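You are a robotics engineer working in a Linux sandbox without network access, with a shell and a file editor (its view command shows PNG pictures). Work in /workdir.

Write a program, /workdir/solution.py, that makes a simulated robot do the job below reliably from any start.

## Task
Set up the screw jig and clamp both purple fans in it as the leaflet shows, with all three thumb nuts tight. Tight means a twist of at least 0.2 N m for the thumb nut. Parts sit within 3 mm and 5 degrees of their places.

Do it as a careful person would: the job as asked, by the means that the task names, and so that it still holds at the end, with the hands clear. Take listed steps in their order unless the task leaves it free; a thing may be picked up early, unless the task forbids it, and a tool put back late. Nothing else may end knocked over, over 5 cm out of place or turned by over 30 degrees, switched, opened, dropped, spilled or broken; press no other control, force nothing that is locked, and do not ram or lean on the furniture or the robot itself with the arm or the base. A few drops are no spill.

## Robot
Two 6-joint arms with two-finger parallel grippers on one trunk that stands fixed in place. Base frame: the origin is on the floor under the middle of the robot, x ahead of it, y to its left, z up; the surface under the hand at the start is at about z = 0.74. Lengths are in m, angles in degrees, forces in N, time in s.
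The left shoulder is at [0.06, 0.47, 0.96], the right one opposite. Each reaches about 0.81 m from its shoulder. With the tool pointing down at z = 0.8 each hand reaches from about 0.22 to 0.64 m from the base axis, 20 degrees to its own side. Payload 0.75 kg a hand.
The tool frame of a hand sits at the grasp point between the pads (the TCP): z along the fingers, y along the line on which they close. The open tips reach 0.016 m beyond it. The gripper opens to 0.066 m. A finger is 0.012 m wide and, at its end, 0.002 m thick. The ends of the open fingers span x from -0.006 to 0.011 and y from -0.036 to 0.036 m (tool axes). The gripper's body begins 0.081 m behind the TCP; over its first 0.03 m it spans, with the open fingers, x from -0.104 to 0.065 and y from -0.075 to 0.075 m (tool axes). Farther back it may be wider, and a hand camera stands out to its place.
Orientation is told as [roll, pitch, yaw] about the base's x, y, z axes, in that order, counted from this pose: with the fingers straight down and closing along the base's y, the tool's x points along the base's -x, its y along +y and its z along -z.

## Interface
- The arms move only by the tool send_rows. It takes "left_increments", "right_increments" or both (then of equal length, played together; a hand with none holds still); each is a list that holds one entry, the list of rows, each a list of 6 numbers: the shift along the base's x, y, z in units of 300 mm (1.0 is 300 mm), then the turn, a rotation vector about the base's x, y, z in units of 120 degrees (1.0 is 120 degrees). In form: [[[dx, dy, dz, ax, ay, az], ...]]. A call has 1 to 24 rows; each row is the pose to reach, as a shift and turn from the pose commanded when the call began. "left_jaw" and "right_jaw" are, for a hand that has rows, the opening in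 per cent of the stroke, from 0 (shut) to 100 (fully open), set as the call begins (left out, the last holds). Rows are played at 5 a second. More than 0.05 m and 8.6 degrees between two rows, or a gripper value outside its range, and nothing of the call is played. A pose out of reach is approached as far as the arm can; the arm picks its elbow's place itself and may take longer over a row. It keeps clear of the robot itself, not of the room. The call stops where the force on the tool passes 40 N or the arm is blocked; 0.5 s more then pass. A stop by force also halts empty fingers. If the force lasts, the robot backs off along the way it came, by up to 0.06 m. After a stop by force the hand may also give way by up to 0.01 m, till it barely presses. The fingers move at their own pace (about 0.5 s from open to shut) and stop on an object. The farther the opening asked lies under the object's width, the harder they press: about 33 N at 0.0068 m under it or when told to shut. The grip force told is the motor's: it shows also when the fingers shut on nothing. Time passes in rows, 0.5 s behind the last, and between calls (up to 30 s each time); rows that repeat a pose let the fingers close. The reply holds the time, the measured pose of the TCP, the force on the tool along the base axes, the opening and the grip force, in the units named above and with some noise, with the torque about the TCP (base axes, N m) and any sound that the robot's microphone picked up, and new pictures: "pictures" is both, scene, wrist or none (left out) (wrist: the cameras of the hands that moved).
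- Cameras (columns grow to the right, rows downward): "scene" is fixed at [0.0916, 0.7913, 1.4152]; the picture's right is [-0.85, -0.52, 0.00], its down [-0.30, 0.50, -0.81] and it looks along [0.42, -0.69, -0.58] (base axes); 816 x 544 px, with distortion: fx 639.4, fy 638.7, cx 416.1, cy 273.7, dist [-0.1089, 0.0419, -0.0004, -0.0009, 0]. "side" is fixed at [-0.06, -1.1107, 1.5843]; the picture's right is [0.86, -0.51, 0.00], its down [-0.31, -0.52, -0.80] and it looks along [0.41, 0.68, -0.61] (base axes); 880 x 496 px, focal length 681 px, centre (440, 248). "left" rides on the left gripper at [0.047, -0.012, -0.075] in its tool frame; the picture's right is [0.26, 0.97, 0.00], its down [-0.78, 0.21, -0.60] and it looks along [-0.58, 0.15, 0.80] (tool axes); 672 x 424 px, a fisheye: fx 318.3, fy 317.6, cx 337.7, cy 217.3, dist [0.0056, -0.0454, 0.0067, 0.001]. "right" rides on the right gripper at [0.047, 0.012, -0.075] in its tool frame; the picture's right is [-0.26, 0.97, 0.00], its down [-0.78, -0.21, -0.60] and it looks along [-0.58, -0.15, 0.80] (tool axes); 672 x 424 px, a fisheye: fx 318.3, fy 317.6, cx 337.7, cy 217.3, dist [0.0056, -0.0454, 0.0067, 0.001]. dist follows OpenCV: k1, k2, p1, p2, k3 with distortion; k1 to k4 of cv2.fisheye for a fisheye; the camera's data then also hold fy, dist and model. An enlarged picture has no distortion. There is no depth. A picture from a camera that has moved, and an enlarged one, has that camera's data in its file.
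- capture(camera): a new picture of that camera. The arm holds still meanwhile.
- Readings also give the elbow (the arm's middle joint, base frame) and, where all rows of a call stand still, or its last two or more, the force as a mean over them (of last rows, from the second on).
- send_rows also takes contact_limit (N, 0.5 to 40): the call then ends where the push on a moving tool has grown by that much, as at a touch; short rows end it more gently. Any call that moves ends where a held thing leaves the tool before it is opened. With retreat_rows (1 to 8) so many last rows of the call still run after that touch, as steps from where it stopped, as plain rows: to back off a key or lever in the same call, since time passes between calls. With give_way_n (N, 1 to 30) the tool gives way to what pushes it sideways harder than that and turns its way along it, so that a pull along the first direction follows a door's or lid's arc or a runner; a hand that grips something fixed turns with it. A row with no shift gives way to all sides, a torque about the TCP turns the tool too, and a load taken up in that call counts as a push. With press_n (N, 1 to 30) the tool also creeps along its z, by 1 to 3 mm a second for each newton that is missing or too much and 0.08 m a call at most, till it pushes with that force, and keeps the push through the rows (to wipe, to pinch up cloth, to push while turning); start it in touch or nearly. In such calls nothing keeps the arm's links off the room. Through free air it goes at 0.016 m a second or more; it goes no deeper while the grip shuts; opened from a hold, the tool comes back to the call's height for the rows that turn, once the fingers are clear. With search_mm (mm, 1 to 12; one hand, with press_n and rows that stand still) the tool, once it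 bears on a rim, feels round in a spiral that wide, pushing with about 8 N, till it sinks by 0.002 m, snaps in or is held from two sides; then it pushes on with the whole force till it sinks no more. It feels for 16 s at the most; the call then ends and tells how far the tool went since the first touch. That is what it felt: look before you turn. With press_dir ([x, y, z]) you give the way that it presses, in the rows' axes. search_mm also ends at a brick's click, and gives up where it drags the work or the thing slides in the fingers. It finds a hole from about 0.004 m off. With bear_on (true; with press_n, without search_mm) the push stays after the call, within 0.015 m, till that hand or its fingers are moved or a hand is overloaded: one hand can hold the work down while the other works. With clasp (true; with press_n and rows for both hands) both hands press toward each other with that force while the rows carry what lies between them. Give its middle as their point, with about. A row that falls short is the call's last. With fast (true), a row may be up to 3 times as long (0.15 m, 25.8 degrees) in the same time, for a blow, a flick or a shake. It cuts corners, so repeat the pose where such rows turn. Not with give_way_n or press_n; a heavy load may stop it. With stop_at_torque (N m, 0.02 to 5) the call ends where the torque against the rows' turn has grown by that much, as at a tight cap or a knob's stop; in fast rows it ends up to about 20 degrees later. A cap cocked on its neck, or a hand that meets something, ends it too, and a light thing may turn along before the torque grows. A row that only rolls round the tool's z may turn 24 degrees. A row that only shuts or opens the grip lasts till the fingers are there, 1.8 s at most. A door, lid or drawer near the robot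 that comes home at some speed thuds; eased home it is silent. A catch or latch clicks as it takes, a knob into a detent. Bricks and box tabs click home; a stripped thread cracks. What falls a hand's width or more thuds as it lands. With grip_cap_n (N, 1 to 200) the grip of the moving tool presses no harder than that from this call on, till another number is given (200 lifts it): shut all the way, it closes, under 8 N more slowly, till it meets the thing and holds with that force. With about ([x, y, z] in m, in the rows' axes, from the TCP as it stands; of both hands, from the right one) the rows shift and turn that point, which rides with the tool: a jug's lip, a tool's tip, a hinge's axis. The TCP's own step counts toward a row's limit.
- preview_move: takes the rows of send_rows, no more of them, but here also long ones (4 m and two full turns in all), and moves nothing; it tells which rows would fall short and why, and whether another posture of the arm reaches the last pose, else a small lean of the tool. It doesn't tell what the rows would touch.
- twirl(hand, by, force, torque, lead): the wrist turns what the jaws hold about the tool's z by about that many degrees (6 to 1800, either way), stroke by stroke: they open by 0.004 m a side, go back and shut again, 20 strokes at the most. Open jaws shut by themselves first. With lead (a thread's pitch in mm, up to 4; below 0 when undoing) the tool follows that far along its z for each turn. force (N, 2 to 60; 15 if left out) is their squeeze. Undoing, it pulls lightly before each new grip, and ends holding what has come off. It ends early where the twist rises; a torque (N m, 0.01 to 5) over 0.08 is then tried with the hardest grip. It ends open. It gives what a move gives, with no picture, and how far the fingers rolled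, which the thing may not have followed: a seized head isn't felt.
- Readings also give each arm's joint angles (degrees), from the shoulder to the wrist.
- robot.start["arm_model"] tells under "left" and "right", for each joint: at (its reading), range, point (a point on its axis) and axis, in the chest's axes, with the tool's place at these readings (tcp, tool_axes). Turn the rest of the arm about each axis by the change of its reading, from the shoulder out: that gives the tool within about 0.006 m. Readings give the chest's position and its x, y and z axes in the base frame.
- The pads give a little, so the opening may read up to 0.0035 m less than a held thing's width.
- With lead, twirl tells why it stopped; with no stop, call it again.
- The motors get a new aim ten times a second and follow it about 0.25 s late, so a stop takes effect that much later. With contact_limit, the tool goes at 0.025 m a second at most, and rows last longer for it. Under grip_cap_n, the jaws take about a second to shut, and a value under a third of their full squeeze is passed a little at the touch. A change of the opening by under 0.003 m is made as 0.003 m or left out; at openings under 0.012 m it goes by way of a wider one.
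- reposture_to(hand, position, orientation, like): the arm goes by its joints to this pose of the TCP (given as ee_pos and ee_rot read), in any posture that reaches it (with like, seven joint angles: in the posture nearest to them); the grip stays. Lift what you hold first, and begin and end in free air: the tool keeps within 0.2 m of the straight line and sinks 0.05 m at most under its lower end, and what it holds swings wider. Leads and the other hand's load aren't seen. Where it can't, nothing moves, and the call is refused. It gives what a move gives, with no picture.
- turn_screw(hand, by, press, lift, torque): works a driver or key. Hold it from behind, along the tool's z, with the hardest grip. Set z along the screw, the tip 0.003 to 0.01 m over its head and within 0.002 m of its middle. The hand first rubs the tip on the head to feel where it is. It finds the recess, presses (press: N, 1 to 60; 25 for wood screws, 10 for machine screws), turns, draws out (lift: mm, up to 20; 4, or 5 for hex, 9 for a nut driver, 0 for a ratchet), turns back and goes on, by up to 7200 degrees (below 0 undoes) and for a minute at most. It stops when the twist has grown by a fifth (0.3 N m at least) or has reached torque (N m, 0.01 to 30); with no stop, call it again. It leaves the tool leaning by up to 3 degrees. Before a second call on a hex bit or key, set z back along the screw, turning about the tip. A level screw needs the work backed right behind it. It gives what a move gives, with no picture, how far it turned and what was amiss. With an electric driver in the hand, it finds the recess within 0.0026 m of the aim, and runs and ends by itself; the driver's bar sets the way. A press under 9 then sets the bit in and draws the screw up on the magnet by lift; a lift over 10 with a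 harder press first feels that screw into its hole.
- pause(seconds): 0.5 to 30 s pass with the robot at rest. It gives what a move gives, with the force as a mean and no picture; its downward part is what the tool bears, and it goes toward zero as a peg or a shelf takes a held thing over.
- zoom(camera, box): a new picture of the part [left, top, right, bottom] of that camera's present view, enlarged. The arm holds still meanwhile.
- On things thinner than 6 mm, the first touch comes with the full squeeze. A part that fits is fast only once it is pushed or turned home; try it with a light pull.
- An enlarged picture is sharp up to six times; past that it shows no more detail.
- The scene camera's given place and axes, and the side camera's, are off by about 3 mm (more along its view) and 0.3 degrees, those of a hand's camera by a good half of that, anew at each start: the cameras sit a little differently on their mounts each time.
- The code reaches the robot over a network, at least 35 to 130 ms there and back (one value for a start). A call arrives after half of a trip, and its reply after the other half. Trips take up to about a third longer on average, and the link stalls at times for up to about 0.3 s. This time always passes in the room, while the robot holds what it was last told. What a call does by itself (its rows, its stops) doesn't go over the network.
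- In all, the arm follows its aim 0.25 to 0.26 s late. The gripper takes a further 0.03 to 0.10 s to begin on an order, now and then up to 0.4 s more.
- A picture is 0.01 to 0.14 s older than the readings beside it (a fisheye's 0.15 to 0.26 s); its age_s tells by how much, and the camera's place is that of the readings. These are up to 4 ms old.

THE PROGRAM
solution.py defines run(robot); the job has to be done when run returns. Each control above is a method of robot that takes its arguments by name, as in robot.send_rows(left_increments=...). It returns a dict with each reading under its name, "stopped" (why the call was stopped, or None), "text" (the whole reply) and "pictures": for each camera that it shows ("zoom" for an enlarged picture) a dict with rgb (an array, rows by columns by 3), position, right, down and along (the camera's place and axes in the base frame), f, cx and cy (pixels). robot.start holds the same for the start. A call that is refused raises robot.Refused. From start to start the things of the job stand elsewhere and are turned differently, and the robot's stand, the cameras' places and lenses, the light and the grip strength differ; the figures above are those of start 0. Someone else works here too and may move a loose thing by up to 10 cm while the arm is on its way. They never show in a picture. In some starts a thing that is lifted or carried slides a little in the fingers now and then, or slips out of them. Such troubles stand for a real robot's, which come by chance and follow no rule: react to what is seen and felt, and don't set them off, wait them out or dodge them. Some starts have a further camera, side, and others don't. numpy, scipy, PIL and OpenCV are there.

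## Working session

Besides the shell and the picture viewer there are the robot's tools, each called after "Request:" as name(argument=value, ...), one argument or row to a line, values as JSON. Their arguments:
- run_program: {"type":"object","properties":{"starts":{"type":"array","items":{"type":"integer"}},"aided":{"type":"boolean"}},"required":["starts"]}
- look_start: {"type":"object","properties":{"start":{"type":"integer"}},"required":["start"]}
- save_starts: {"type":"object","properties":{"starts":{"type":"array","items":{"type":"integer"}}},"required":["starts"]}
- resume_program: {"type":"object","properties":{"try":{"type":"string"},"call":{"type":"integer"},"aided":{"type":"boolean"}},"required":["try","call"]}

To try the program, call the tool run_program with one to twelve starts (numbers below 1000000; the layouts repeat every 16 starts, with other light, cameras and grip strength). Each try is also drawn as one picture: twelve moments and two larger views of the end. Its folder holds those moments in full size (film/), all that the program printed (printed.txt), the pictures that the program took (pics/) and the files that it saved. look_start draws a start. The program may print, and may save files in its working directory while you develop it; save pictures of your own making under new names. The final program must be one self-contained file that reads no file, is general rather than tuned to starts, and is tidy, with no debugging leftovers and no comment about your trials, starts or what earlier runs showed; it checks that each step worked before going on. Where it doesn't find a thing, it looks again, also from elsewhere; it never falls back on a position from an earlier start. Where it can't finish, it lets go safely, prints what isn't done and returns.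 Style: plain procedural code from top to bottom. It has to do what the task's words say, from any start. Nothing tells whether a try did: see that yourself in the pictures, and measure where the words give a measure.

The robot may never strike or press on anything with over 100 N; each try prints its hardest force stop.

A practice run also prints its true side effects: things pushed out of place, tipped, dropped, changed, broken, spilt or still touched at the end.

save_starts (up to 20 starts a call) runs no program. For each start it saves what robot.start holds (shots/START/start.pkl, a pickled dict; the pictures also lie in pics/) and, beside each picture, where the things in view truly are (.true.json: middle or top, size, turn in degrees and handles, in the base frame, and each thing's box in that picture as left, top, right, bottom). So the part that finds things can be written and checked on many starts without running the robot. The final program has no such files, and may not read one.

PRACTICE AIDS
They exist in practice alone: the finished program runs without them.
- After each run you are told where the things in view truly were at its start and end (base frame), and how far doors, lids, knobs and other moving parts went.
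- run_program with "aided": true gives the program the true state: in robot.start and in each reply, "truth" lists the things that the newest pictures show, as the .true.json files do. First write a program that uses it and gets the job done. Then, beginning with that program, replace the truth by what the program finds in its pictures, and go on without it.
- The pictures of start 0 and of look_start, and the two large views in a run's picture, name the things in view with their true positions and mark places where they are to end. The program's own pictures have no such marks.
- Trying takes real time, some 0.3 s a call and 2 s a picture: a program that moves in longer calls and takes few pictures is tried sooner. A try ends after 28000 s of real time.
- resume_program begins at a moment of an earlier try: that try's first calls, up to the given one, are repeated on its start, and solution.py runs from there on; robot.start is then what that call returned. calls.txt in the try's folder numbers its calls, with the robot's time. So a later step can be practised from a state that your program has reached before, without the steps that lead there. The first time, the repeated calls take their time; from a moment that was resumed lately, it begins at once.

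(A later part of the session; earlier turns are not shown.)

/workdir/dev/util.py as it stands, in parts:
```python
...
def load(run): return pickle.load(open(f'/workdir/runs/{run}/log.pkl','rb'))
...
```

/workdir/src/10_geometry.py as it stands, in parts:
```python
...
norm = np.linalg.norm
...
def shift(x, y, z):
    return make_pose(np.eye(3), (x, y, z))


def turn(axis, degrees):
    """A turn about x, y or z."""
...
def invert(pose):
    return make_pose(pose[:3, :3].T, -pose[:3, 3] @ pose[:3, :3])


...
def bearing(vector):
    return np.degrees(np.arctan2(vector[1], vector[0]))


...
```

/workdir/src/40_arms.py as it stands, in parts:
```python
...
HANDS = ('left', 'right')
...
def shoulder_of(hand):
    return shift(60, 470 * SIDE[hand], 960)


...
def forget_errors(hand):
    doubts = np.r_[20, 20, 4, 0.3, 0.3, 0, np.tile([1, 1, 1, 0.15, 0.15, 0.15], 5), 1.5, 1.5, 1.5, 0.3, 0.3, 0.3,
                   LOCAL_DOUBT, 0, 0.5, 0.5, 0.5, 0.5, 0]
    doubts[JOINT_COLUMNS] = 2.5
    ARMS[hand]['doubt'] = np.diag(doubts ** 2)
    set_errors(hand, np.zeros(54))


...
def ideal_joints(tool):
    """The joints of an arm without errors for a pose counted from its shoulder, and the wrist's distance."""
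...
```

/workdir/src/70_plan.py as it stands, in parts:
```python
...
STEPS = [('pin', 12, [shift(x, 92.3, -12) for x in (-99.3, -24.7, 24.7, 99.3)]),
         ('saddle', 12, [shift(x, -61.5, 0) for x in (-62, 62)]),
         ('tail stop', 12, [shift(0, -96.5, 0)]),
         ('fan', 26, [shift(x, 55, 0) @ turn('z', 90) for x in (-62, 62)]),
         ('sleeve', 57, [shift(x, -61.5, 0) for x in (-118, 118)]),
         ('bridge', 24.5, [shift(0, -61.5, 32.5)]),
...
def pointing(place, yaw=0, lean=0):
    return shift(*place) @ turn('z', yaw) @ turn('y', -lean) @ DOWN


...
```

```bash
cd /workdir && cat src/70_plan.py src/75_travel.py src/80_survey.py
```

```text
# ---------------------------------------------------------------- choosing hands and grips
# A grip is the tool's pose in the part's frame. The tool may lean about the line on which the
# fingers close, which adds to the arm's reach.

ROUND = ('pin', 'sleeve', 'bush', 'nut')
# For each part: its width between the fingers, and its holds. A hold tells where along the part
# it lies, how far over the part's foot the fingertips stay, and what it costs.
WIDTHS = {'pin': 12, 'saddle': 22, 'tail stop': 16, 'fan': 36, 'sleeve': 20, 'bridge': 30, 'bush': 15, 'clamp bar': 42, 'nut': 28.3}
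HOLDS = {'pin': [(0, 21, 0), (0, 28, 1.5)], 'saddle': [(-24, 4, 0), (24, 4, 0)],
         'tail stop': [(0, 4, 0), (-22, 4, 1), (22, 4, 1)], 'fan': [(-64, 11, 0), (-80, 11, 0.5)],
         'sleeve': [(0, 13, 0)], 'bridge': [(0, 1.5, 0), (-25, 1.5, 1.5), (25, 1.5, 1.5)], 'bush': [(0, 12, 0)],
         'clamp bar': [(0, 1, 0), (-20, 1, 0.8), (20, 1, 0.8), (-40, 1, 3), (-56, 1, 7), (-68, 1, 12)], 'nut': [(0, 7.5, 0)]}
# For each step of the leaflet: the part, the height over its seat at which it enters, and its seats on the plate.
STEPS = [('pin', 12, [shift(x, 92.3, -12) for x in (-99.3, -24.7, 24.7, 99.3)]),
         ('saddle', 12, [shift(x, -61.5, 0) for x in (-62, 62)]),
         ('tail stop', 12, [shift(0, -96.5, 0)]),
         ('fan', 26, [shift(x, 55, 0) @ turn('z', 90) for x in (-62, 62)]),
         ('sleeve', 57, [shift(x, -61.5, 0) for x in (-118, 118)]),
         ('bridge', 24.5, [shift(0, -61.5, 32.5)]),
         ('bush', 9.5, [shift(x, -61.5, 33) for x in (-72.5, -51.5, 51.5, 72.5)]),
         ('clamp bar', 22.5, [shift(0, 55, 42.2)]),
         ('nut', 14.5, [shift(-118, -61.5, 42.5), shift(118, -61.5, 42.5), shift(0, 55, 50.2)])]
FULL_REACH, HOVER, LET_GO, OPEN_BY = 602, 10, 30, 10


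def pointing(place, yaw=0, lean=0):
    return shift(*place) @ turn('z', yaw) @ turn('y', -lean) @ DOWN


def grips_of(kind):
    """Each grip has the tool's pose, its cost, and the width that it spans."""
    grips = []
    leans = (-40, -20, 0, 10, 20, 30, 40, 45, 50, 55, 60)
    for (x, tips, cost), yaw, lean in itertools.product(HOLDS[kind], (0, 180) if kind == 'fan' else (0,), leans):
        grip = pointing((x, 0, 0), yaw, lean) @ shift(-3.4, 0, -8)
        lowest = apply(grip, [(-1.5, 0, 15.5), (8.35, 0, 15.5)])[:, 2].min()
        grips.append((shift(0, 0, tips - lowest) @ grip, cost + (lean / 30) ** 2 + 1.5 * (lean < 0), WIDTHS[kind]))
    if kind in ROUND:
        grips += [(pointing((0, 0, HOLDS[kind][0][1] + 5), 0, lean) @ shift(-3.4, 0, -13.5), 8, WIDTHS[kind])
                  for lean in (-45, 35, 45, 55)]
    if kind == 'fan':
        for tilt, yaw, lean in itertools.product((-22, 22), (0, 180), (20, 30, 40)):
            grip = shift(-70, 0, 19.5) @ turn('x', tilt) @ pointing((0, 0, 0), yaw, lean) @ shift(-3.4, 0, -9)
            grips.append((grip, 7 + (lean / 30) ** 2, 39.4))
    return [{'pose': pose, 'cost': cost, 'width': width} for pose, cost, width in grips]


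GRIPS = {kind: grips_of(kind) for kind in HOLDS}


def like_poses(kind, pose):
    """The poses in which the part looks the same."""
    yaws = (0,) if kind == 'fan' else range(0, 360, 12) if kind in ROUND and abs(pose[2, 2]) > 0.9 else (0, 180)
    poses = [pose @ turn('z', yaw) for yaw in yaws]
    if kind in ('pin', 'sleeve') and abs(pose[2, 2]) < 0.9:
        poses += [other @ shift(0, 0, SHAPES[kind]['high'][2]) @ turn('y', 180) for other in poses]
    return poses


def strain(hand, tool):
    """How awkward the pose is for the arm; infinite if it is beyond it."""
    joints, reach = rough_joints(hand, tool)
    if reach > FULL_REACH or (joints < LIMITS[0]).any() or (joints > LIMITS[1]).any() or joints[4] < 12:
        return np.inf
    ends = np.maximum([(reach - 540) / 30, (reach - 590) / 6, (joints[1] - 64.5) / 2, (22 - joints[4]) / 8], 0)
    return ends @ ends + (joints[3] / 90) ** 2 + (joints[5] / 180) ** 4


def backed_off(tool, share=1.0):
    """The pose from which the hand comes down on a part."""
    return shift(0, 0, share * 20) @ tool @ shift(0, 0, -share * 35)


def room_for(hand, tool, gap, things):
    """How far the hand stays from these things; the fingertips may come closer to the table."""
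    shapes = hand_things(hand, tool, gap)
    lows = [apply(shape['pose'], SHAPES[shape['kind']]['cloud'])[:, 2].min() - TABLE for shape in shapes]
    return min(lows[2] - 3, 4 * lows[0] + 4, 4 * lows[1] + 4, clearance(shapes, things, 8))


def crowding(hand, tool, width, place, taking):
    """The cost of working at this pose of the tool, for lack of room or of reach on the way in and out."""
    above = shift(0, 0, place['entry'] + HOVER) @ tool
    empty = [backed_off(tool, share) if taking else shift(0, 0, share * LET_GO) @ tool for share in (0.5, 1)]
    cost, room = max(strain(hand, above) - strain(hand, tool), 0) + 0.1 * strain(hand, empty[1]), 8
    for pose, gap in [(pose, width + OPEN_BY) for pose in (tool, *empty)] + [(above, width)]:
        if cost < np.inf and room > 1:
            room = min(room, room_for(hand, pose, gap, place['others']))
    return cost + (max(6 - room, 0) / 2.5) ** 2 if room > 1 else np.inf


def station(kind, pose, entry, others):
    """A place where a part is taken or put, with what each hand and grip costs there at the least."""
    options = {}
    for hand, (number, grip) in itertools.product(HANDS, enumerate(GRIPS[kind])):
        if norm((pose - shoulder_of(hand))[:2, 3]) < 850:
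            costs = [(strain(hand, like @ grip['pose']), like) for like in like_poses(kind, pose) if (like @ grip['pose'])[2, 2] < -0.45]
            costs = sorted((pair for pair in costs if pair[0] < np.inf), key=lambda pair: pair[0])
            if costs:
                options[hand, number] = costs
    return {'kind': kind, 'pose': pose, 'entry': entry, 'others': others, 'options': options, 'checked': {}}


def best_stance(place, hand, number, taking):
    """The cost and the part's pose for a hand and grip that take it from a station, or put it there."""
    if (hand, number, taking) not in place['checked']:
        best, grip = (np.inf, None), GRIPS[place['kind']][number]
        for cost, like in place['options'][hand, number]:
            if cost < best[0]:
                cost += crowding(hand, like @ grip['pose'], grip['width'], place, taking)
                best = (cost, like) if cost < best[0] else best
        place['checked'][hand, number, taking] = best
    return place['checked'][hand, number, taking]


def plan_carry(source, goal, limit):
    """The cheapest way to carry a part from one station to another, if it costs less than the limit."""
    grips, plan = GRIPS[source['kind']], None
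    bounds = {key: grips[key[1]]['cost'] + 0.5 * options[0][0] + goal['options'][key][0][0]
              for key, options in source['options'].items() if key in goal['options']}
    for hand, number in sorted(bounds, key=bounds.get):
        if bounds[hand, number] >= limit:
            break
        put_cost, put = best_stance(goal, hand, number, False)
        take_cost, take = best_stance(source, hand, number, True) if put_cost < np.inf else (np.inf, None)
        if grips[number]['cost'] + 0.5 * take_cost + put_cost < limit:
            limit = grips[number]['cost'] + 0.5 * take_cost + put_cost
            plan = {'cost': limit, 'hand': hand, 'grip': grips[number], 'take': take, 'put': put, 'entry': goal['entry']}
    return plan


def best_grips(place, count, taking):
    """The cheapest hands and grips at a station, with their costs."""
    grips, best = GRIPS[place['kind']], []
    for hand, number in sorted(place['options'], key=lambda key: grips[key[1]]['cost'] + place['options'][key][0][0]):
        cost = grips[number]['cost'] + best_stance(place, hand, number, taking)[0]
        if cost < np.inf:
            best.append((cost, hand, grips[number]['pose']))
        if len(best) == count:
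            break
    return best


def is_free(spot, others):
    """Whether a part can be set down there: on the bare table or the plate, and clear of the other things."""
    shape = SHAPES[spot['kind']]
    half = (shape['high'] - shape['middle']) * (0.8, 0.5, 0) + 15
    foot = apply(spot['pose'], shape['middle'] + box(np.linspace(-1, 1, 7), (-1, 0, 1), (0,)) * half)
    if spot['height'] == TABLE:
        ground = lookup(WORLD['table'], (foot[:, :2] - WORKPLACE[0]) / CELL).all()
    else:
        ground = (np.abs(apply(invert(WORLD['plate']), foot)[:, :2]) < (145, 86)).all()
    return ground and clearance([spot], others[1:], 12) >= 12 and clearance(moved([spot], shift(0, 0, 9)), others[:1], 8) >= 8


def stopovers(thing, ends):
    """Free spots for the part on its way between two stations, those that suit the grips at both ends first."""
    kind, rest, others = thing['kind'], RESTS[thing['kind']][0], everything(thing)
    yaws = (0,) if kind in ROUND else range(0, 360 if kind == 'fan' else 180, 15)
    x, y, yaw = (values.ravel() for values in np.meshgrid(range(210, 640, 10), range(-440, 441, 20), yaws))
    costs = 0.002 * np.hypot(x - ends[1]['pose'][0, 3], y - ends[1]['pose'][1, 3])
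    for end in ends:
        options = [np.full(len(x), np.inf)]
        for (cost, hand, grip), like in itertools.product(best_grips(end, 6, end is ends[0]), like_poses(kind, rest)):
            wrist, shoulder = apply(like @ grip, (0, 0, -200)), shoulder_of(hand)[:3, 3]
            flat = complex(*wrist[:2]) * np.exp(1j * np.radians(yaw)) + x + 1j * y - complex(*shoulder[:2])
            reach = np.hypot(np.abs(flat), wrist[2] + TABLE - shoulder[2])
            askew = wrap(yaw + bearing((like @ grip)[:3, 1]) - 90 - np.angle(flat, deg=True))
            options.append(cost + (np.maximum(np.abs(reach - 430) - 100, 0) / 30) ** 2 + (askew / 90) ** 2)
        costs = costs + np.min(options, 0)
    found = []
    on_plate = (np.abs(apply(invert(WORLD['plate']), np.c_[x, y, 0 * x])[:, :2]) < (145, 125)).all(1)
    costs[on_plate & (kind not in ROUND)] = np.inf
    for i in np.argsort(costs)[:min(6000, np.isfinite(costs).sum())]:
        spot = loose_thing(kind, rest, shift(x[i], y[i], ground_height((x[i], y[i], TABLE))) @ turn('z', yaw[i]))
        if all(norm(difference(spot['pose'], other)) > 35 for other in found) and is_free(spot, others):
            found.append(spot['pose'])
            yield spot


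def plan_move(kind, entry, seats):
    """The next move towards filling the first of these seats: straight there, or to a stopover."""
    things = [thing for thing in WORLD['loose'] if thing['kind'] == kind]
    sources = [station(kind, thing['pose'], thing.get('entry', 0), everything(thing)) for thing in things]
    goal = station(kind, WORLD['plate'] @ seats[0], entry, everything(*(thing for thing in things if 'entry' in thing)))
    best, limit = None, np.inf
    for thing, source in zip(things, sources):
        plan = plan_carry(source, goal, limit)
        if plan:
            best, limit = dict(plan, thing=thing, seat=seats[0]), plan['cost']
    if limit < 7 or not things:
        return best
    pairs = [pair for pair in zip(things, sources) if best_grips(pair[1], 1, True)]
    for thing, source in sorted(pairs, key=lambda pair: norm((pair[0]['pose'] - goal['pose'])[:3, 3]))[:2]:
        spots = [dict(loose_thing(kind, np.eye(4), WORLD['plate'] @ seat), entry=entry) for seat in seats[1:] if 'entry' not in thing]
        for count, spot in enumerate(itertools.chain(spots if kind != 'nut' else [], stopovers(thing, (source, goal)))):
            if count > (6 if best else 25):
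                break
            between = station(kind, spot['pose'], spot.get('entry', 0), everything(thing))
            extra = 3 + 4 * thing.get('moves', 0) + 1.5 * ('entry' in spot)
            second = plan_carry(between, goal, limit - extra)
            first = second and plan_carry(source, between, limit - extra - second['cost'])
            if first:
                best, limit = dict(first, thing=thing, spot=spot), first['cost'] + second['cost'] + extra
    return best


def hardest_first(kind, seats):
    """The seats that lie farthest from the parts come first."""
    places = [thing['pose'][:2, 3] for thing in WORLD['loose'] if thing['kind'] == kind and 'moves' not in thing]
    home = shoulder_of('left' if sum(place[1] - WORLD['plate'][1, 3] for place in places) > 0 else 'right')
    return sorted(seats, key=lambda seat: -norm((WORLD['plate'] @ seat - home)[:2, 3]))

# ---------------------------------------------------------------- finding a way

def moving_things(hand, joints):
    tool = true_frames(hand, joints)[6]
    return hand_things(hand, tool, ARMS[hand]['gap']) + held_things(hand, tool)


def lowest(things):
    return min(apply(thing['pose'], SHAPES[thing['kind']]['cloud'])[:, 2].min() for thing in things)


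def raised(hand, joints, height, elbow):
    """The posture with the elbow bent this far at least, and the shoulder lifted till hand and load are over this height."""
    joints = joints.copy()
    bend = max(elbow - joints[2], 0)
    joints[1:3] += (-0.6 * bend, bend)
    while lowest(moving_things(hand, joints)) < height and joints[1] > LIMITS[0, 1]:
        joints[1] -= 1
    return joints


def least_room(hand, path):
    """How far the hand and its load stay clear of the margin, which narrows towards both ends of the path."""
    arm, things, least = ARMS[hand], everything(), 0
    ends = [true_frames(hand, joints)[6][:3, 3] for joints in (arm['joints'], path[-1])]
    for first, last in zip([arm['joints'], *path], path):
        for joints in joint_steps(hand, first, last, 14):
            shapes = moving_things(hand, joints)
            margin = min(22, 0.25 * min(norm(shapes[2]['pose'][:3, 3] - end) for end in ends))
            least = min(least, lowest(shapes) - TABLE - margin, clearance(shapes, things, margin) - margin)
    return least


def way_to(hand, goal):
    """The lowest of several ways to a pose that is clear of everything, or else the roomiest."""
    start, end, ways = ARMS[hand]['joints'], joints_for(hand, goal), []
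    for height, elbow in ((805, -90), (830, -90), (860, -90), (860, 0), (890, 25)):
        path = [raised(hand, start, height, -90), raised(hand, start, height, elbow),
                raised(hand, end, height, elbow), raised(hand, end, height, -90), end]
        path = [joints for joints, before in zip(path, [start, *path]) if norm(joints - before) > 0.01] or [end]
        ways.append((least_room(hand, path), -len(ways), path))
        if ways[-1][0] >= 0:
            break
    say('  way', hand, [round(float(way[0]), 1) for way in ways])
    return max(ways, key=lambda way: way[:2])[2]


def travel(hand, goal):
    """Goes to a pose, after the other arm has made room."""
    for other in HANDS:
        if other != hand:
            park(other)
    ARMS[hand]['parked'] = False
    return follow(hand, way_to(hand, goal), 32)


def park(hand):
    if not ARMS[hand].get('parked'):
        ARMS[hand]['parked'] = follow(hand, way_to(hand, pointing((250, 480 * SIDE[hand], 1020), 0, -15)))


def vantages(hand, point, distance):
    """Poses from which the hand's camera looks at a point, the easiest first."""
    poses, mount = [], ARMS[hand]['mount']
    for yaw, lean, extra in itertools.product(range(-150, 181, 30), (-30, -15, 0, 15, 30), (0, 60, 120)):
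        tool = pointing(point, yaw, lean)
        tool = shift(*point - apply(tool @ mount, (0, -0.12 * distance, distance + extra))) @ tool
        poses.append((strain(hand, tool) + ((lean + 10) / 30) ** 2 + extra / 30, tool))
    for cost, tool in sorted(poses, key=lambda pair: pair[0]):
        if cost < np.inf and tool[2, 3] > TABLE + 60 and clearance(hand_things(hand, tool, STROKE), everything(), 25) >= 25:
            yield tool

# ---------------------------------------------------------------- the survey

SURVEY = [(320, 500, 0), (450, 500, 15), (450, 310, 15), (450, 120, 10), (320, 120, 0), (320, 310, 0)]


def views_from(hand, stands):
    views = []
    for x, y, lean in stands:
        follow(hand, [joints_for(hand, pointing((x, y * SIDE[hand], 1020), 0, lean))])
        views.append(look(hand))
    return views


def calibrate(hand):
    """Looks at the plate from three sides."""
    done = []
    for tool in vantages(hand, WORLD['plate'][:3, 3], 250):
        if all(norm(difference(tool, other)[3:]) > 50 for other in done) and travel(hand, tool):
            done.append(tool)
            view = look(hand)
            lock_on_plate(view)
            yield view
        if len(done) == 3:
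            return


def survey():
    WORLD.update(seated=[], loose=[], fixed=[])
    home = {hand: [joints_for(hand, pointing((250, 480 * SIDE[hand], 1020), 0, -15))] for hand in HANDS}
    views = []
    follow('right', home['right'])
    for hand in HANDS:
        own = views_from(hand, SURVEY[::-1])
        found = spot_plate(own)
        if not found:
            own += views_from(hand, [(400, 200, -10), (380, 20, 0), (450, 40, 25), (380, 300, 25)])
            found = spot_plate(own)
        if not found:
            raise RuntimeError('the jig plate was not found')
        ARMS[hand]['parked'] = follow(hand, home[hand])
        if hand == HANDS[0]:
            WORLD['plate'] = level(found[1], PLATE_TOP)
        learn_from_plate(*found)
        for view in by_plate_in_view([placed(view) for view in own], WORLD['plate']):
            if view['joints'] is not found[0]['joints']:
                lock_on_plate(view)
        views += own
    WORLD['fixed'] = [spot_leaflet([placed(view) for view in views])]
    for hand in HANDS[::-1]:
        views += calibrate(hand)
    views = [placed(view) for view in views]
    WORLD['fixed'] = [spot_leaflet(views)]
    notice(views)
    WORLD['table'] = map_table(views)
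```

```bash
cd /workdir && cat src/85_handling.py src/95_run.py dev/wrap.py dev/x5.py build.sh
```

```text
# ---------------------------------------------------------------- keeping track of the loose things

def is_loose(thing):
    return any(other is thing for other in WORLD['loose'])


def forget(thing):
    WORLD['loose'] = [other for other in WORLD['loose'] if other is not thing]


def known(kind):
    return [thing for thing in WORLD['loose'] + WORLD['seated'] if thing['kind'] == kind]


def refresh(view):
    """Follows the things that have shifted a little, forgets those that are gone, and adds the new ones."""
    for thing in list(WORLD['loose']):
        if norm(middle(thing) - view['pose'][:3, 3]) < 340 and 'entry' not in thing:
            others = everything(thing) + held_things(view['owner'], view['tool'])
            match, shown = overlap(view, thing, others)
            if shown > 0.5 and match < 0.6:
                found, _, (match, shown) = refit(view, thing, (4, 4, 1.5, 0.3, 0.3, 4), others)
                say('  refit', thing['kind'], middle(thing), middle(found), match, shown)
                if match > 0.6:
                    thing['pose'] = found['pose']
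                elif shown > 0.5:
                    forget(thing)
    notice([view])


def look_at(point, skip=0):
    """Looks at a point from over the table, with the nearer hand; skip chooses another side."""
    hand, sides = 'left' if point[1] > 0 else 'right', []
    for tool in vantages(hand, point, 280):
        if all(norm(difference(tool, other)[3:]) > 40 for other in sides):
            sides.append(tool)
        if len(sides) > skip:
            break
    if sides:
        set_gap(hand, STROKE)
        travel(hand, sides[-1])
        view = look(hand)
        lock_on_plate(view, 300)
        refresh(placed(view))


def seek(kind, count):
    """Looks about till this many parts of a kind are known: where one was lost, then all over the table."""
    side = np.sign(sum(thing['pose'][1, 3] for thing in known(kind) if is_loose(thing)) or 1)
    grid = [np.array([x, y * sign, TABLE]) for sign in (side, -side) for y in (300, 500, 120) for x in (380, 620)]
    lost = [WORLD['lost']] if WORLD.get('lost') is not None else []
    for point, skip in [(point, skip) for point in lost for skip in (0, 1)] + [(point, skip) for skip in (0, 1) for point in grid]:
        if len(known(kind)) >= count:
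            break
        say('  seeking', kind, point, skip)
        look_at(point, skip)
    WORLD['lost'] = None
    return len(known(kind)) >= count


# ---------------------------------------------------------------- picking

def locate(hand, thing):
    """The motion that brings a loose thing to where the hand's camera sees it, or None."""
    view = look(hand)
    upright = thing['kind'] in ROUND and abs(thing['pose'][2, 2]) > 0.9
    length = 2 * SHAPES[thing['kind']]['radius']
    doubt = doubt_about(thing, ground_of(thing), (2.5 + length / 40, 3, 0.5, 0.2, 0.2, 0 if upright else 3))
    result = best_fit(view, [thing], everything(thing), doubt + 2 * tool_doubt(hand, view['joints'], middle(thing)), 0.85)
    match, shown = overlap(view, moved([thing], result['motion'])[0], everything(thing))
    say('  locate', result['share'], result['count'], match, shown, to_twist(result['motion'], middle(thing)))
    there = result['share'] > 0.55 and match > 0.55
    if there:
        thing['pose'] = ground_of(dict(thing, pose=result['motion'] @ thing['pose'])) @ thing['rest']
    else:
        forget(thing)
        WORLD['lost'] = middle(thing)
    refresh(view)
    return result['motion'] if there and is_loose(thing) else None


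def settle(hand, goal, allowed, pace=12):
    """Goes straight to a pose, and again while it misses by more than allowed."""
    for _ in range(4):
        if not follow(hand, line_to(hand, goal), pace):
            return False
        miss = difference(goal, tool_of(hand))
        say('  settle', miss)
        if norm(miss[:3]) < allowed:
            break
    return norm(miss[:3]) < 2.5 * allowed


def rise(hand, height):
    return follow(hand, line_to(hand, shift(0, 0, height) @ tool_of(hand)), 10)


def let_go(hand):
    """Takes the strain off the arm, opens the fingers and lifts them clear."""
    arm = ARMS[hand]
    follow(hand, [arm['joints']], learn=0)
    set_gap(hand, arm['held']['width'] + OPEN_BY)
    arm['held'] = None
    rise(hand, LET_GO)


def holds(hand):
    return -4.5 < ARMS[hand]['gap'] - ARMS[hand]['held']['width'] < 2.5


def measure_held(hand, view):
    """Fits the part in the fingers. Tells whether the view shows it."""
    view, held = placed(view), ARMS[hand]['held']
    part = held_things(hand, view['tool'])[0]
    results = []
    for scale in (1, 3):
        doubt = doubt_about(part, view['tool'], np.array([1, 0.3, 1, 1.5, 0.5, 1]) * 0.3)
        columns = frame_rates([view['tool']], middle(part)) * np.array([2, 0.3, 2, 1, 2.5, 0.7]) * scale
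        results.append(best_fit(view, [part], everything(), doubt + columns @ columns.T, 0.8, 2))
        if results[-1]['share'] > 0.8:
            break
    result = max(results, key=lambda result: result['share'] * result['count'])
    pose = invert(view['tool']) @ result['motion'] @ part['pose']
    say('  held', result['share'], result['count'], difference(pose, held['pose']))
    if result['share'] > 0.5:
        held['pose'] = pose
    return result['share'] > 0.5


def pick(plan):
    """Tells whether the part is in the hand and off the ground."""
    hand, thing, grip = plan['hand'], plan['thing'], plan['grip']
    tool = plan['take'] @ grip['pose']
    set_gap(hand, STROKE if lowest(moving_things(hand, ARMS[hand]['joints'])) > 830 else ARMS[hand]['gap'])
    if not travel(hand, backed_off(tool)):
        return False
    set_gap(hand, STROKE if room_for(hand, tool_of(hand), STROKE, everything()) > 4 else grip['width'] + OPEN_BY)
    motion = locate(hand, thing)
    if motion is None or norm(difference(motion @ tool, tool)[:3]) > 25:
        return False
    tool = motion @ tool
    if min(room_for(hand, backed_off(tool, share), grip['width'] + OPEN_BY, everything(thing)) for share in (0, 0.5)) < -2.5:
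        return False
    set_gap(hand, grip['width'] + OPEN_BY)
    if not (settle(hand, backed_off(tool, 0.45), 3) and settle(hand, tool, 2.2, 8)):
        rise(hand, LET_GO)
        return False
    set_gap(hand, 0)
    ARMS[hand]['held'] = dict(thing_at(thing['kind'], invert(grip['pose'])), width=grip['width'])
    say('  gripped', ARMS[hand]['gap'], difference(tool, tool_of(hand)))
    if not holds(hand):
        let_go(hand)
        return False
    forget(thing)
    WORLD['lost'] = middle(thing)
    return rise(hand, thing.get('entry', 0) + 22) and holds(hand) and measure_held(hand, look(hand))


# ---------------------------------------------------------------- placing

def part_miss(hand, put):
    """How the held part's foot would have to move to sit at put."""
    return difference(put, tool_of(hand) @ ARMS[hand]['held']['pose'])


def lower_to(hand, put, height, pace, learn=1):
    return follow(hand, line_to(hand, shift(0, 0, height) @ put @ invert(ARMS[hand]['held']['pose'])), pace, learn)


def sight_seat(hand):
    """Measures the plate and the held part in one picture."""
    view = look(hand)
    lock_on_plate(view)
    return holds(hand) and measure_held(hand, view)


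def wiggle(hand, put, radius, depth):
    """Bears down a little harder, draws towards the seat and circles, so that a chamfer can lead the part in."""
    arm = ARMS[hand]
    miss = part_miss(hand, put) * SIDEWAYS * 0.7
    swing = 0 if arm['held']['kind'] in ROUND else 0.4 * np.degrees(radius / SHAPES[arm['held']['kind']]['radius'])
    centre = apply(arm['aim'] @ invert(tool_of(hand)), put[:3, 3])
    aims = []
    for row in range(1, 18):
        size, angle = min(1, row / 3, (17 - row) / 3), row * np.pi / 4
        circling = size * np.array([radius * np.cos(angle), radius * np.sin(angle), 0, 0, 0, swing * np.sin(0.6 * angle)])
        aims.append(from_twist(circling + miss + (0, 0, -depth, 0, 0, 0), centre) @ arm['aim'])
    arm['trim'] = arm['trim'] + miss
    return play(hand, aims)


def slide_home(hand, put, entry):
    """Lowers the part from its entry to its seat, and wiggles wherever it sticks. Tells whether it got there."""
    height, stuck = entry + 1, 0
    while stuck < 5:
        before = height
        if stuck:
            moving = wiggle(hand, put, 1 + stuck, 3 * (stuck < 3))
        else:
            moving = lower_to(hand, put, max(height - (7 if height > entry - 3 else 25), -4), 3 if height > entry - 3 else 6, 0)
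        height = -part_miss(hand, put)[2]
        say('  slide', stuck, part_miss(hand, put), ARMS[hand]['force'])
        if height < 1.3 or not moving:
            break
        stuck = 0 if height < before - 3 else stuck + 1
    return height < 2.5


def off_seat(pose, put, kind):
    """How far the corners of a part lie from their places, at the most."""
    shape = SHAPES[kind]
    corners = box(*np.c_[shape['low'], shape['high']]) * ((0, 0, 1) if kind in ROUND else (1, 1, 1))
    return np.abs(apply(pose, corners) - apply(put, corners)).max()


def place(plan):
    """Brings the held part to its place and lets it go there. Tells whether it did."""
    hand, put, entry = plan['hand'], plan['put'], plan['entry']
    arm = ARMS[hand]
    kind = arm['held']['kind']
    if not travel(hand, shift(0, 0, entry + HOVER) @ put @ invert(arm['held']['pose'])):
        return False
    for attempt in range(4):
        if not sight_seat(hand):
            return False
        for height in (4, 3, 2.5):
            lower_to(hand, put, entry + height, 5)
            say('  near', part_miss(hand, put))
            if off_seat(shift(0, 0, part_miss(hand, put)[2]) @ tool_of(hand) @ arm['held']['pose'], put, kind) < 1.3:
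                break
        trim = arm['trim']
        home = slide_home(hand, put, entry)
        arm['trim'] = trim
        follow(hand, [arm['joints']], learn=0)
        if not holds(hand):
            return False
        measure_held(hand, look(hand))
        say('  home', home, part_miss(hand, put), off_seat(tool_of(hand) @ arm['held']['pose'], put, kind))
        if -part_miss(hand, put)[2] < 3 and off_seat(tool_of(hand) @ arm['held']['pose'], put, kind) < (4 if entry else 6):
            let_go(hand)
            return True
        rise(hand, entry + HOVER + 8 + part_miss(hand, put)[2])
        lower_to(hand, put, entry + HOVER, 5)
    return False


def lies_at(hand, kind, put):
    """Whether the hand's camera sees the part in this place."""
    view, part = look(hand), thing_at(kind, put)
    lock_on_plate(view)
    view = placed(view)
    result = best_fit(view, [part], everything(), doubt_about(part, put, (1.5, 1.5, 1.5, 1, 1, 1)))
    off = off_seat(result['motion'] @ put, put, kind)
    say('  check', kind, result['share'], result['count'], off, overlap(view, part, everything()))
    return result['share'] > 0.5 and off < 3

# ---------------------------------------------------------------- the job

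def open_seats(seats):
    return [seat for seat in seats if not any((thing['pose'] == seat).all() for thing in WORLD['seated'])]


def assemble():
    for kind, entry, seats in STEPS:
        for _ in range(4 * len(seats) + 4):
            if not open_seats(seats):
                break
            say('MARK', kind)
            if not seek(kind, len(seats) - len(open_seats(seats)) + 1):
                raise RuntimeError('not found: ' + kind)
            plan = plan_move(kind, entry, hardest_first(kind, open_seats(seats)))
            if not plan:
                raise RuntimeError('no plan for ' + kind)
            say('  plan', plan['hand'], plan['cost'], 'seat' in plan, to_twist(plan['grip']['pose'] @ DOWN), plan['take'][:3, 3], plan['put'][:3, 3])
            if pick(plan) and place(plan):
                lies_at(plan['hand'], kind, plan['put'])
                WORLD['lost'] = None
                if 'seat' in plan:
                    WORLD['seated'].append(thing_at(kind, plan['seat']))
                else:
                    WORLD['loose'].append(dict(plan['spot'], moves=plan['thing'].get('moves', 0) + 1))
            elif ARMS[plan['hand']].get('held'):
                say('FAILED while holding', ARMS[plan['hand']]['gap'])
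                look(plan['hand'])
                if holds(plan['hand']):
                    raise RuntimeError('stuck with ' + kind)
                ARMS[plan['hand']]['held'] = None
                WORLD['lost'] = tool_of(plan['hand'])[:3, 3] * (1, 1, 0) + (0, 0, TABLE)
                seek(kind, len(known(kind)) + 1)


def run(robot):
    wake_up(robot)
    survey()
    assemble()

# ======== development wrapper
import pickle as _pk, time as _tm, os as _os, traceback as _tb, glob as _gl
class _Rec:
    def __init__(s,robot): s.r=robot; s.start=robot.start; s.Refused=robot.Refused; s.n=0; s.f=open('rec.pkl','wb'); s.dump('start',{},robot.start); s.clock=robot.start.get('clock',0)
    def dump(s,name,kw,reply):
        d={k:v for k,v in reply.items() if k!='pictures'}
        d['pictures']={c:dict(p,rgb=cv2.imencode('.png',p['rgb'],[cv2.IMWRITE_PNG_COMPRESSION,1])[1]) for c,p in reply.get('pictures',{}).items()}
        if d['pictures'] and 'plate' in WORLD and 'seated' in WORLD: d['state']=({k:v for k,v in WORLD.items() if k not in('robot','table')},ARMS)
        _pk.dump((name,kw,d),s.f); s.f.flush()
    def __getattr__(s,name):
        def call(**kw):
            reply=getattr(s.r,name)(**kw); s.n+=1; s.dump(name,kw,reply); s.last=reply; s.clock=reply.get('clock',s.clock)
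            if reply.get('stopped'): say('STOPPED',name,reply['stopped'])
            return reply
        return call
_LOG=open('log.txt','w')
np.set_printoptions(precision=1,suppress=True,linewidth=200)
def say(*a):
    r=WORLD.get('robot'); print('[%d %.0f]'%(r.n,r.clock) if r else '',*[round(float(x),2) if isinstance(x,(float,np.floating)) else x for x in a],file=_LOG,flush=True)
    if a[0]=='MARK':
        _pk.dump(({k:v for k,v in WORLD.items() if k not in('robot','bare')},ARMS,r.n,r.clock),open('snap_%04d.pkl'%r.n,'wb'))
        if globals().get('STOP_AT')==a[1]: raise SystemError('dev stop')
_run=run
def run(robot):
    global wake_up,survey
    t=_tm.time(); c=_tm.process_time(); rec=_Rec(robot)
    if rec.clock>1:
        k=_os.getcwd().split('start')[-1].split('_')[0]
        for f in sorted(_gl.glob('/workdir/runs/*_start%s/snap_*.pkl'%k),reverse=True):
            W,A,n,clock=_pk.load(open(f,'rb'))
            if abs(clock-rec.clock)<0.6 and f.split('/')[-2]!=_os.getcwd().split('/')[-1]: break
        else: raise SystemError('no snapshot at %s'%rec.clock)
        WORLD.update(W,robot=rec); [ARMS[h].update(A[h]) for h in HANDS]; rec.n=n; say('RESUMED',f)
        wake_up=lambda r:None; survey=lambda:None
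    try: _run(rec)
    except Exception as e:
        say(_tb.format_exc()[-700:] if 'dev stop' not in str(e) else 'dev stop'); print(repr(e))
    say('real',_tm.time()-t,'cpu',_tm.process_time()-c,'MB',__import__('resource').getrusage(0).ru_maxrss//1024)
def txt(r): return ' | '.join(l for l in r['text'].split('\n') if not l.startswith(('left','right','chest','clock')))[:330]
def assemble():
    kind,entry,seats=STEPS[-1]
    plan=plan_move(kind,entry,[seats[1]]); say('plan',plan['hand'],to_twist(plan['grip']['pose']@DOWN)); say(pick(plan))
    hand,put=plan['hand'],plan['put']; arm=ARMS[hand]
    travel(hand, shift(0, 0, entry + HOVER) @ put @ invert(arm['held']['pose'])); sight_seat(hand)
    for height in (4,3): lower_to(hand, put, entry + height, 5); say('N near',part_miss(hand,put))
    lower_to(hand,put,entry-6,3,0); say('N touch',part_miss(hand,put),arm['force'])
    for k in (2,3):
        wiggle(hand,put,k,2); say('N wiggle',part_miss(hand,put),arm['force'])
    measure_held(hand,look(hand)); say('N',part_miss(hand,put))
    for k in range(2):
        c=apply(arm['aim']@invert(tool_of(hand)),put[:3,3])
        play(hand,[from_twist(np.array([0,0,0,0,0,-7.5*i]),c)@arm['aim'] for i in range(1,9)]); say('N turned',part_miss(hand,put),arm['force'],WORLD['robot'].last[hand+'_wrist_torque'],txt(WORLD['robot'].last))
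    for k in range(5):
        r=command('twirl',hand=hand,by=1080 if k else 360,lead=1.25,force=20,torque=0.3); say('N twirl',part_miss(hand,put),arm['force'],arm['gap'],arm['joints'],txt(r))
        v=look(hand); part=thing_at('nut',shift(0,0,-part_miss(hand,put)[2])@put); lock_on_plate(v); v=placed(v)
        res=best_fit(v,[part],everything(),doubt_about(part,put,(1,1,5,1,1,0))); say('N seen',res['share'],res['count'],difference(res['motion']@part['pose'],put))
#!/bin/bash
# build.sh            -> final solution ; build.sh dev [extra files] -> with the development wrapper
cd /workdir
if [ "$1" = dev ]; then shift; cat src/*.py "$@" dev/wrap.py > solution.py; else cat src/*.py | python3 dev/strip.py > solution.py; fi
python3 -m py_compile solution.py && wc -l solution.py
```

```bash
cd /workdir && cat dev/lib.py && cat dev/t9.py && python3 - <<'E'
import json,glob,numpy as np
for k in range(16):
    f=sorted(glob.glob(f'shots/{k}/**/*.true.json',recursive=True))
    t=json.load(open([x for x in f if 'scene' in x][0]))
    if k==0: print(type(t), str(t)[:900])
E
```

```text
import sys,time,json,glob,os; sys.path.insert(0,'/workdir/dev')
from util import *
for f in sorted(glob.glob('/workdir/src/*.py')): exec(compile(open(f).read(),f,'exec'))
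np.set_printoptions(precision=2,suppress=True,linewidth=200)
def overlay(view,things,others=(),k=1,im=None,col=None,spacing=3):
    im=cv2.resize(view['rgb'],None,fx=k,fy=k,interpolation=cv2.INTER_CUBIC) if im is None else im
    rows=outline(view,list(things),list(others),spacing)
    for (u,v),r in zip((project(view,rows[:,:3])+0.5)*k-0.5,rows): cv2.circle(im,(int(u*16),int(v*16)),9,col or ((255,0,0) if r[6:9].any() else (255,0,255)),-1,cv2.LINE_AA,4)
    return im
def campose_mm(pic):
    U,_,V=np.linalg.svd(np.array([pic['right'],pic['down'],pic['along']]).T); return make_pose(U@V,np.array(pic['position'])*1000)
def readpose(r,h): return make_pose(Rotation.from_euler('xyz',r[h+'_ee_rot'],degrees=True).as_matrix()@np.diag([-1,1,-1]),np.array(r[h+'_ee_pos'])*1000)
from scipy.spatial import cKDTree
def shapefit(build,g,free,cases,nz,reaches=(8,6,4,3,2,2),prior=0.05):
    """build(g) sets SHAPES; cases(z) -> list of (view, things, others)"""
    g=dict(g); z=np.zeros(nz)
    def model(g,z):
        build(g); out=[]
        for view,things,others in cases(z):
            rows=outline(view,things,others,1); px,nn,_,_=linearise(view,rows,np.zeros(3),np.eye(6)[:,:1]); out.append((px,nn,rows[:,9]))
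        return out
    def resid(ms,meas):
        r=[]
        for (px,nn,_),(P,N,w,P0) in zip(ms,meas):
            f=lambda p,n:np.c_[p,8*(n[:,0]**2-n[:,1]**2),16*n.prod(1)]
            d,j=cKDTree(f(px,nn)).query(f(P0,N)); r.append(np.where(d<2.5,((P-px[j])*nn[j]).sum(1)*np.sign((nn[j]*N).sum(1)),np.nan))
        return np.concatenate(r)
    for reach in reaches:
        ms=model(g,z); meas=[]
        for (view,_,_),(px,nn,k) in zip(cases(z),ms):
            o,w=edge_offsets(view,px[::3],nn[::3],k[::3]==2,reach); meas.append((px[::3]+o[:,None]*nn[::3],nn[::3],w,px[::3]))
        y=resid(ms,meas); w=np.concatenate([m[2] for m in meas])
        A=[(y-resid(model(dict(g,**{f:g[f]+0.05}),z),meas))/0.05 for f in free]
        build(g); b0=build; build=lambda g:None
        A+=[(y-resid(model(g,z+0.03*e),meas))/0.03 for e in np.eye(nz)]; build=b0
        A=np.array(A).T; ok=np.isfinite(A).all(1)&(np.abs(A).max(1)<25); A,y,w=A[ok],y[ok],w[ok]; d=np.zeros(A.shape[1]); z0=np.r_[np.zeros(len(free)),z]
        for sc in (reach,reach/2,reach/3,reach/3):
            ww=w/(1+((y-A@d)/sc)**2)**2; H=A.T@(A*ww[:,None])+np.eye(len(d))*np.r_[[3]*len(free),[prior]*nz]; d=np.linalg.solve(H,A.T@(ww*y)-prior*z0)
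        for j,f in enumerate(free): g[f]+=d[j]
        z=z+d[len(free):]
    r=y-A@d; good=(abs(r)<1)&(w>.2); build(g)
    print(' '.join('%s=%.2f'%(f,g[f]) for f in free),'| n',good.sum(),'/',len(r),'rms %.2f'%r[good].std())
    return g,z
def mount0(h):
    s=1 if h=='left' else -1
    U,_,V=np.linalg.svd(np.array([[0.2555*s,-0.776,-0.5767],[0.9668,0.2052*s,0.1522*s],[0,-0.5964,0.8027]])); return make_pose(U@V,[47,-12.4*s,-75.5])
def records(run,pics=True):
    out=[]
    with open(f'/workdir/runs/{run}/rec.pkl','rb') as f:
        while True:
            try: n,kw,d=pickle.load(f)
            except (EOFError,pickle.UnpicklingError): break
            if pics:
                for p in d['pictures'].values(): p['rgb']=cv2.imdecode(p['rgb'],1)
            out.append((n,kw,d))
    return out
def say(*a): print(*[round(float(x),2) if isinstance(x,(float,np.floating)) else x for x in a])
def aimtrace(R,h):
    out=[];P=None
    for i,(n,kw,d) in enumerate(R):
        if n=='reposture_to' and kw['hand']==h: P=make_pose(Rotation.from_euler('xyz',kw['orientation'],degrees=True).as_matrix(),np.array(kw['position'])*1000)@DOWN; rows=[P]
        elif n=='send_rows' and h+'_increments' in kw:
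            rows=[from_twist(np.array(r)*ROW_UNITS,P[:3,3])@P for r in kw[h+'_increments'][0]]; P=rows[-1]
        else: continue
        out.append((i,np.array([ideal_joints(invert(shoulder_of(h))@p)[0] for p in rows]),read_joints(h,d)))
    return out
class Replay:
    """Feeds recorded replies, whatever the arguments."""
    class Refused(Exception): pass
    def __init__(s,run): s.R=records(run); s.start=s.R[0][2]; s.n=0
    def __getattr__(s,name):
        def call(**kw):
            s.n+=1; assert s.R[s.n][0]==name,(s.n,name,s.R[s.n][0]); return s.R[s.n][2]
        return call
def handmask(view,swell=0.7,k=3):
    px=np.stack(np.meshgrid(np.arange(0,view['rgb'].shape[1],k),np.arange(0,view['rgb'].shape[0],k)),-1).astype(float); eye=view['pose'][:3,3]
    m=np.isfinite(first_hit(eye,eye+sight_lines(view,px.reshape(-1,2)),view['hand'],swell)).reshape(px.shape[:2])
    return cv2.resize(m.astype(np.uint8),view['rgb'].shape[1::-1],interpolation=cv2.INTER_LINEAR)
def views_of(run):
    rb=Replay(run); wake_up(rb); out=[]
    for i,(n,kw,d) in enumerate(rb.R[1:],1):
        take_readings(d)
        if n=='capture': out.append(dict(view_of(kw['camera'],d['pictures'][kw['camera']]),n=i))
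    return out
exec(open('/workdir/dev/t8.py').read().split("if __name__")[0])
def world_of(run):
    fn=f'/workdir/dev/cache_{run}.pkl'
    if os.path.exists(fn):
        W,A=pickle.load(open(fn,'rb')); WORLD.clear(); WORLD.update(W); [ARMS[h].update(A[h]) for h in HANDS]; return
    V=views_of(run); st=WORLD['robot'].start; take_readings(st); V+=[view_of(h,st['pictures'][h]) for h in HANDS]
    V=calibrate(V); WORLD['fixed']=[spot_leaflet(V)]; notice(V)
    WORLD['table']=map_table(V)
    pickle.dump(({k:v for k,v in WORLD.items() if k!='robot'},ARMS),open(fn,'wb'))
def describe(p):
    h=p['hand']; tl='T' if p['grip']['width']==39.4 else ''; p=dict(p,grip=p['grip']['pose']); ta,pu=p['take']@p['grip'],p['put']@p['grip']
    return '%s%s %.1f lean%d x%d r%d/%d'%(h[0].upper()+tl,'' if 'seat' in p else '>seat' if 'entry' in p['spot'] else '>(%d,%d,%d)'%tuple(p['put'][:3,3]),p['cost'],round(np.degrees(np.arctan2(p['grip'][2,0]*-1,-p['grip'][2,2]))),apply(p['grip'],(3.4,0,8))[0],rough_joints(h,ta)[1],rough_joints(h,pu)[1])
if __name__=='__main__':
  say=lambda *a:None
  for run in sys.argv[1:]:
    world_of(run); t=time.time(); print('=====',run)
    for kind,entry,seats in STEPS:
        out=[]; seats=hardest_first(kind,seats)
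        for _ in range(10):
            if not seats: break
            p=plan_move(kind,entry,seats)
            if not p: out.append('NONE' if any(t['kind']==kind for t in WORLD['loose']) else 'none'); WORLD['seated'].append(thing_at(kind,seats.pop(0))); continue
            out.append(describe(p)); WORLD['loose']=[t for t in WORLD['loose'] if t is not p['thing']]
            if 'seat' in p: WORLD['seated'].append(thing_at(kind,seats.pop(0)))
            else: WORLD['loose'].append(dict(p['spot'],moves=p['thing'].get('moves',0)+1))
        print(kind,' | '.join(out))
    print('%.0f s'%(time.time()-t))
<class 'dict'> {'time_s': 0.0, 'things': [{'name': 'jig plate', 'centre': [0.495, 0.0, 0.781], 'size': [0.29, 0.25, 0.083], 'yaw': -90.0, 'tilt': 0, 'foot_top_z': [0.74, 0.823], 'box': [344, 228, 552, 368]}, {'name': 'locating pin', 'centre': [0.548, 0.468, 0.76], 'size': [0.012, 0.012, 0.04], 'yaw': 149.0, 'tilt': 0, 'foot_top_z': [0.74, 0.78], 'box': [231, 444, 245, 471]}, {'name': 'guide bush', 'centre': [0.34, 0.17, 0.75], 'size': [0.015, 0.015, 0.02], 'yaw': 151.0, 'tilt': 0, 'foot_top_z': [0.74, 0.759], 'box': [486, 373, 496, 389]}, {'name': 'locating pin', 'centre': [0.314, 0.029, 0.76], 'size': [0.012, 0.012, 0.04], 'yaw': -155.0, 'tilt': 0, 'foot_top_z': [0.74, 0.78], 'box': [540, 317, 550, 340]}, {'name': 'guide bush', 'centre': [0.425, 0.279, 0.75], 'size': [0.015, 0.015, 0.02], 'yaw': 39.0, 'tilt': 0, 'foot_top_z': [0.74, 0.759], 'box': [395, 399, 406, 415]}, {'name': 'locating pin', 'centr
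```

```bash
cd /workdir && cat > dev/n1.py <<'E'
exec(open('/workdir/dev/lib.py').read())
for h in HANDS: forget_errors(h)
for k in range(16):
    f=sorted(glob.glob(f'shots/{k}/**/*.true.json',recursive=True))
    t=json.load(open([x for x in f if 'scene' in x][0]))['things']; p=[x for x in t if x['name']=='jig plate'][0]
    P=shift(p['centre'][0]*1000,p['centre'][1]*1000,758)@turn('z',p['yaw'])
    out=[]
    for seat in STEPS[-1][2]:
        q=P@seat; d=[norm((q-shoulder_of(h))[:2,3]) for h in HANDS]; h=HANDS[int(np.argmin(d))]
        b=bearing((q-shoulder_of(h))[:3,3]); ok=None
        for lean in range(0,60,2):
            j,r=ideal_joints(invert(shoulder_of(h))@pointing(q[:3,3]+(0,0,23),b,lean))
            if r<595 and j[1]<66.5: ok=lean;break
        out.append('%s d%d lean%s'%(h[0],min(d),ok))
    print(k,p['centre'][:2],p['yaw'],out)
E
python3 dev/n1.py
```

```text
0 [0.495, 0.0] -90.0 ['l d513 lean0', 'r d513 lean0', 'l d678 lean26']
1 [0.495, 0.05] -90.0 ['l d480 lean0', 'r d548 lean0', 'l d645 lean16']
2 [0.495, 0.0] -90.0 ['l d513 lean0', 'r d513 lean0', 'l d678 lean26']
3 [0.56, -0.054] -90.0 ['l d597 lean2', 'r d530 lean0', 'r d693 lean32']
4 [0.528, 0.007] -5.0 ['r d548 lean0', 'r d707 lean36', 'l d624 lean10']
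5 [0.445, 0.15] -90.0 ['l d381 lean0', 'l d544 lean0', 'l d544 lean0']
6 [0.545, -0.05] -90.0 ['l d583 lean0', 'r d520 lean0', 'r d684 lean28']
7 [0.445, 0.05] -90.0 ['l d442 lean0', 'r d516 lean0', 'l d608 lean6']
8 [0.482, -0.092] 14.0 ['r d433 lean0', 'r d651 lean18', 'r d594 lean2']
9 [0.495, 0.05] -90.0 ['l d480 lean0', 'r d548 lean0', 'l d645 lean16']
10 [0.395, 0.0] -90.0 ['l d445 lean0', 'r d445 lean0', 'l d610 lean6']
11 [0.469, 0.069] -179.0 ['l d624 lean10', 'l d448 lean0', 'l d613 lean8']
12 [0.445, 0.05] -90.0 ['l d442 lean0', 'r d516 lean0', 'l d608 lean6']
13 [0.495, 0.1] -90.0 ['l d450 lean0', 'r d586 lean0', 'l d614 lean8']
14 [0.545, 0.05] -90.0 ['l d520 lean0', 'r d583 lean0', 'l d684 lean28']
15 [0.495, -0.05] -90.0 ['l d548 lean0', 'r d480 lean0', 'r d645 lean16']
```

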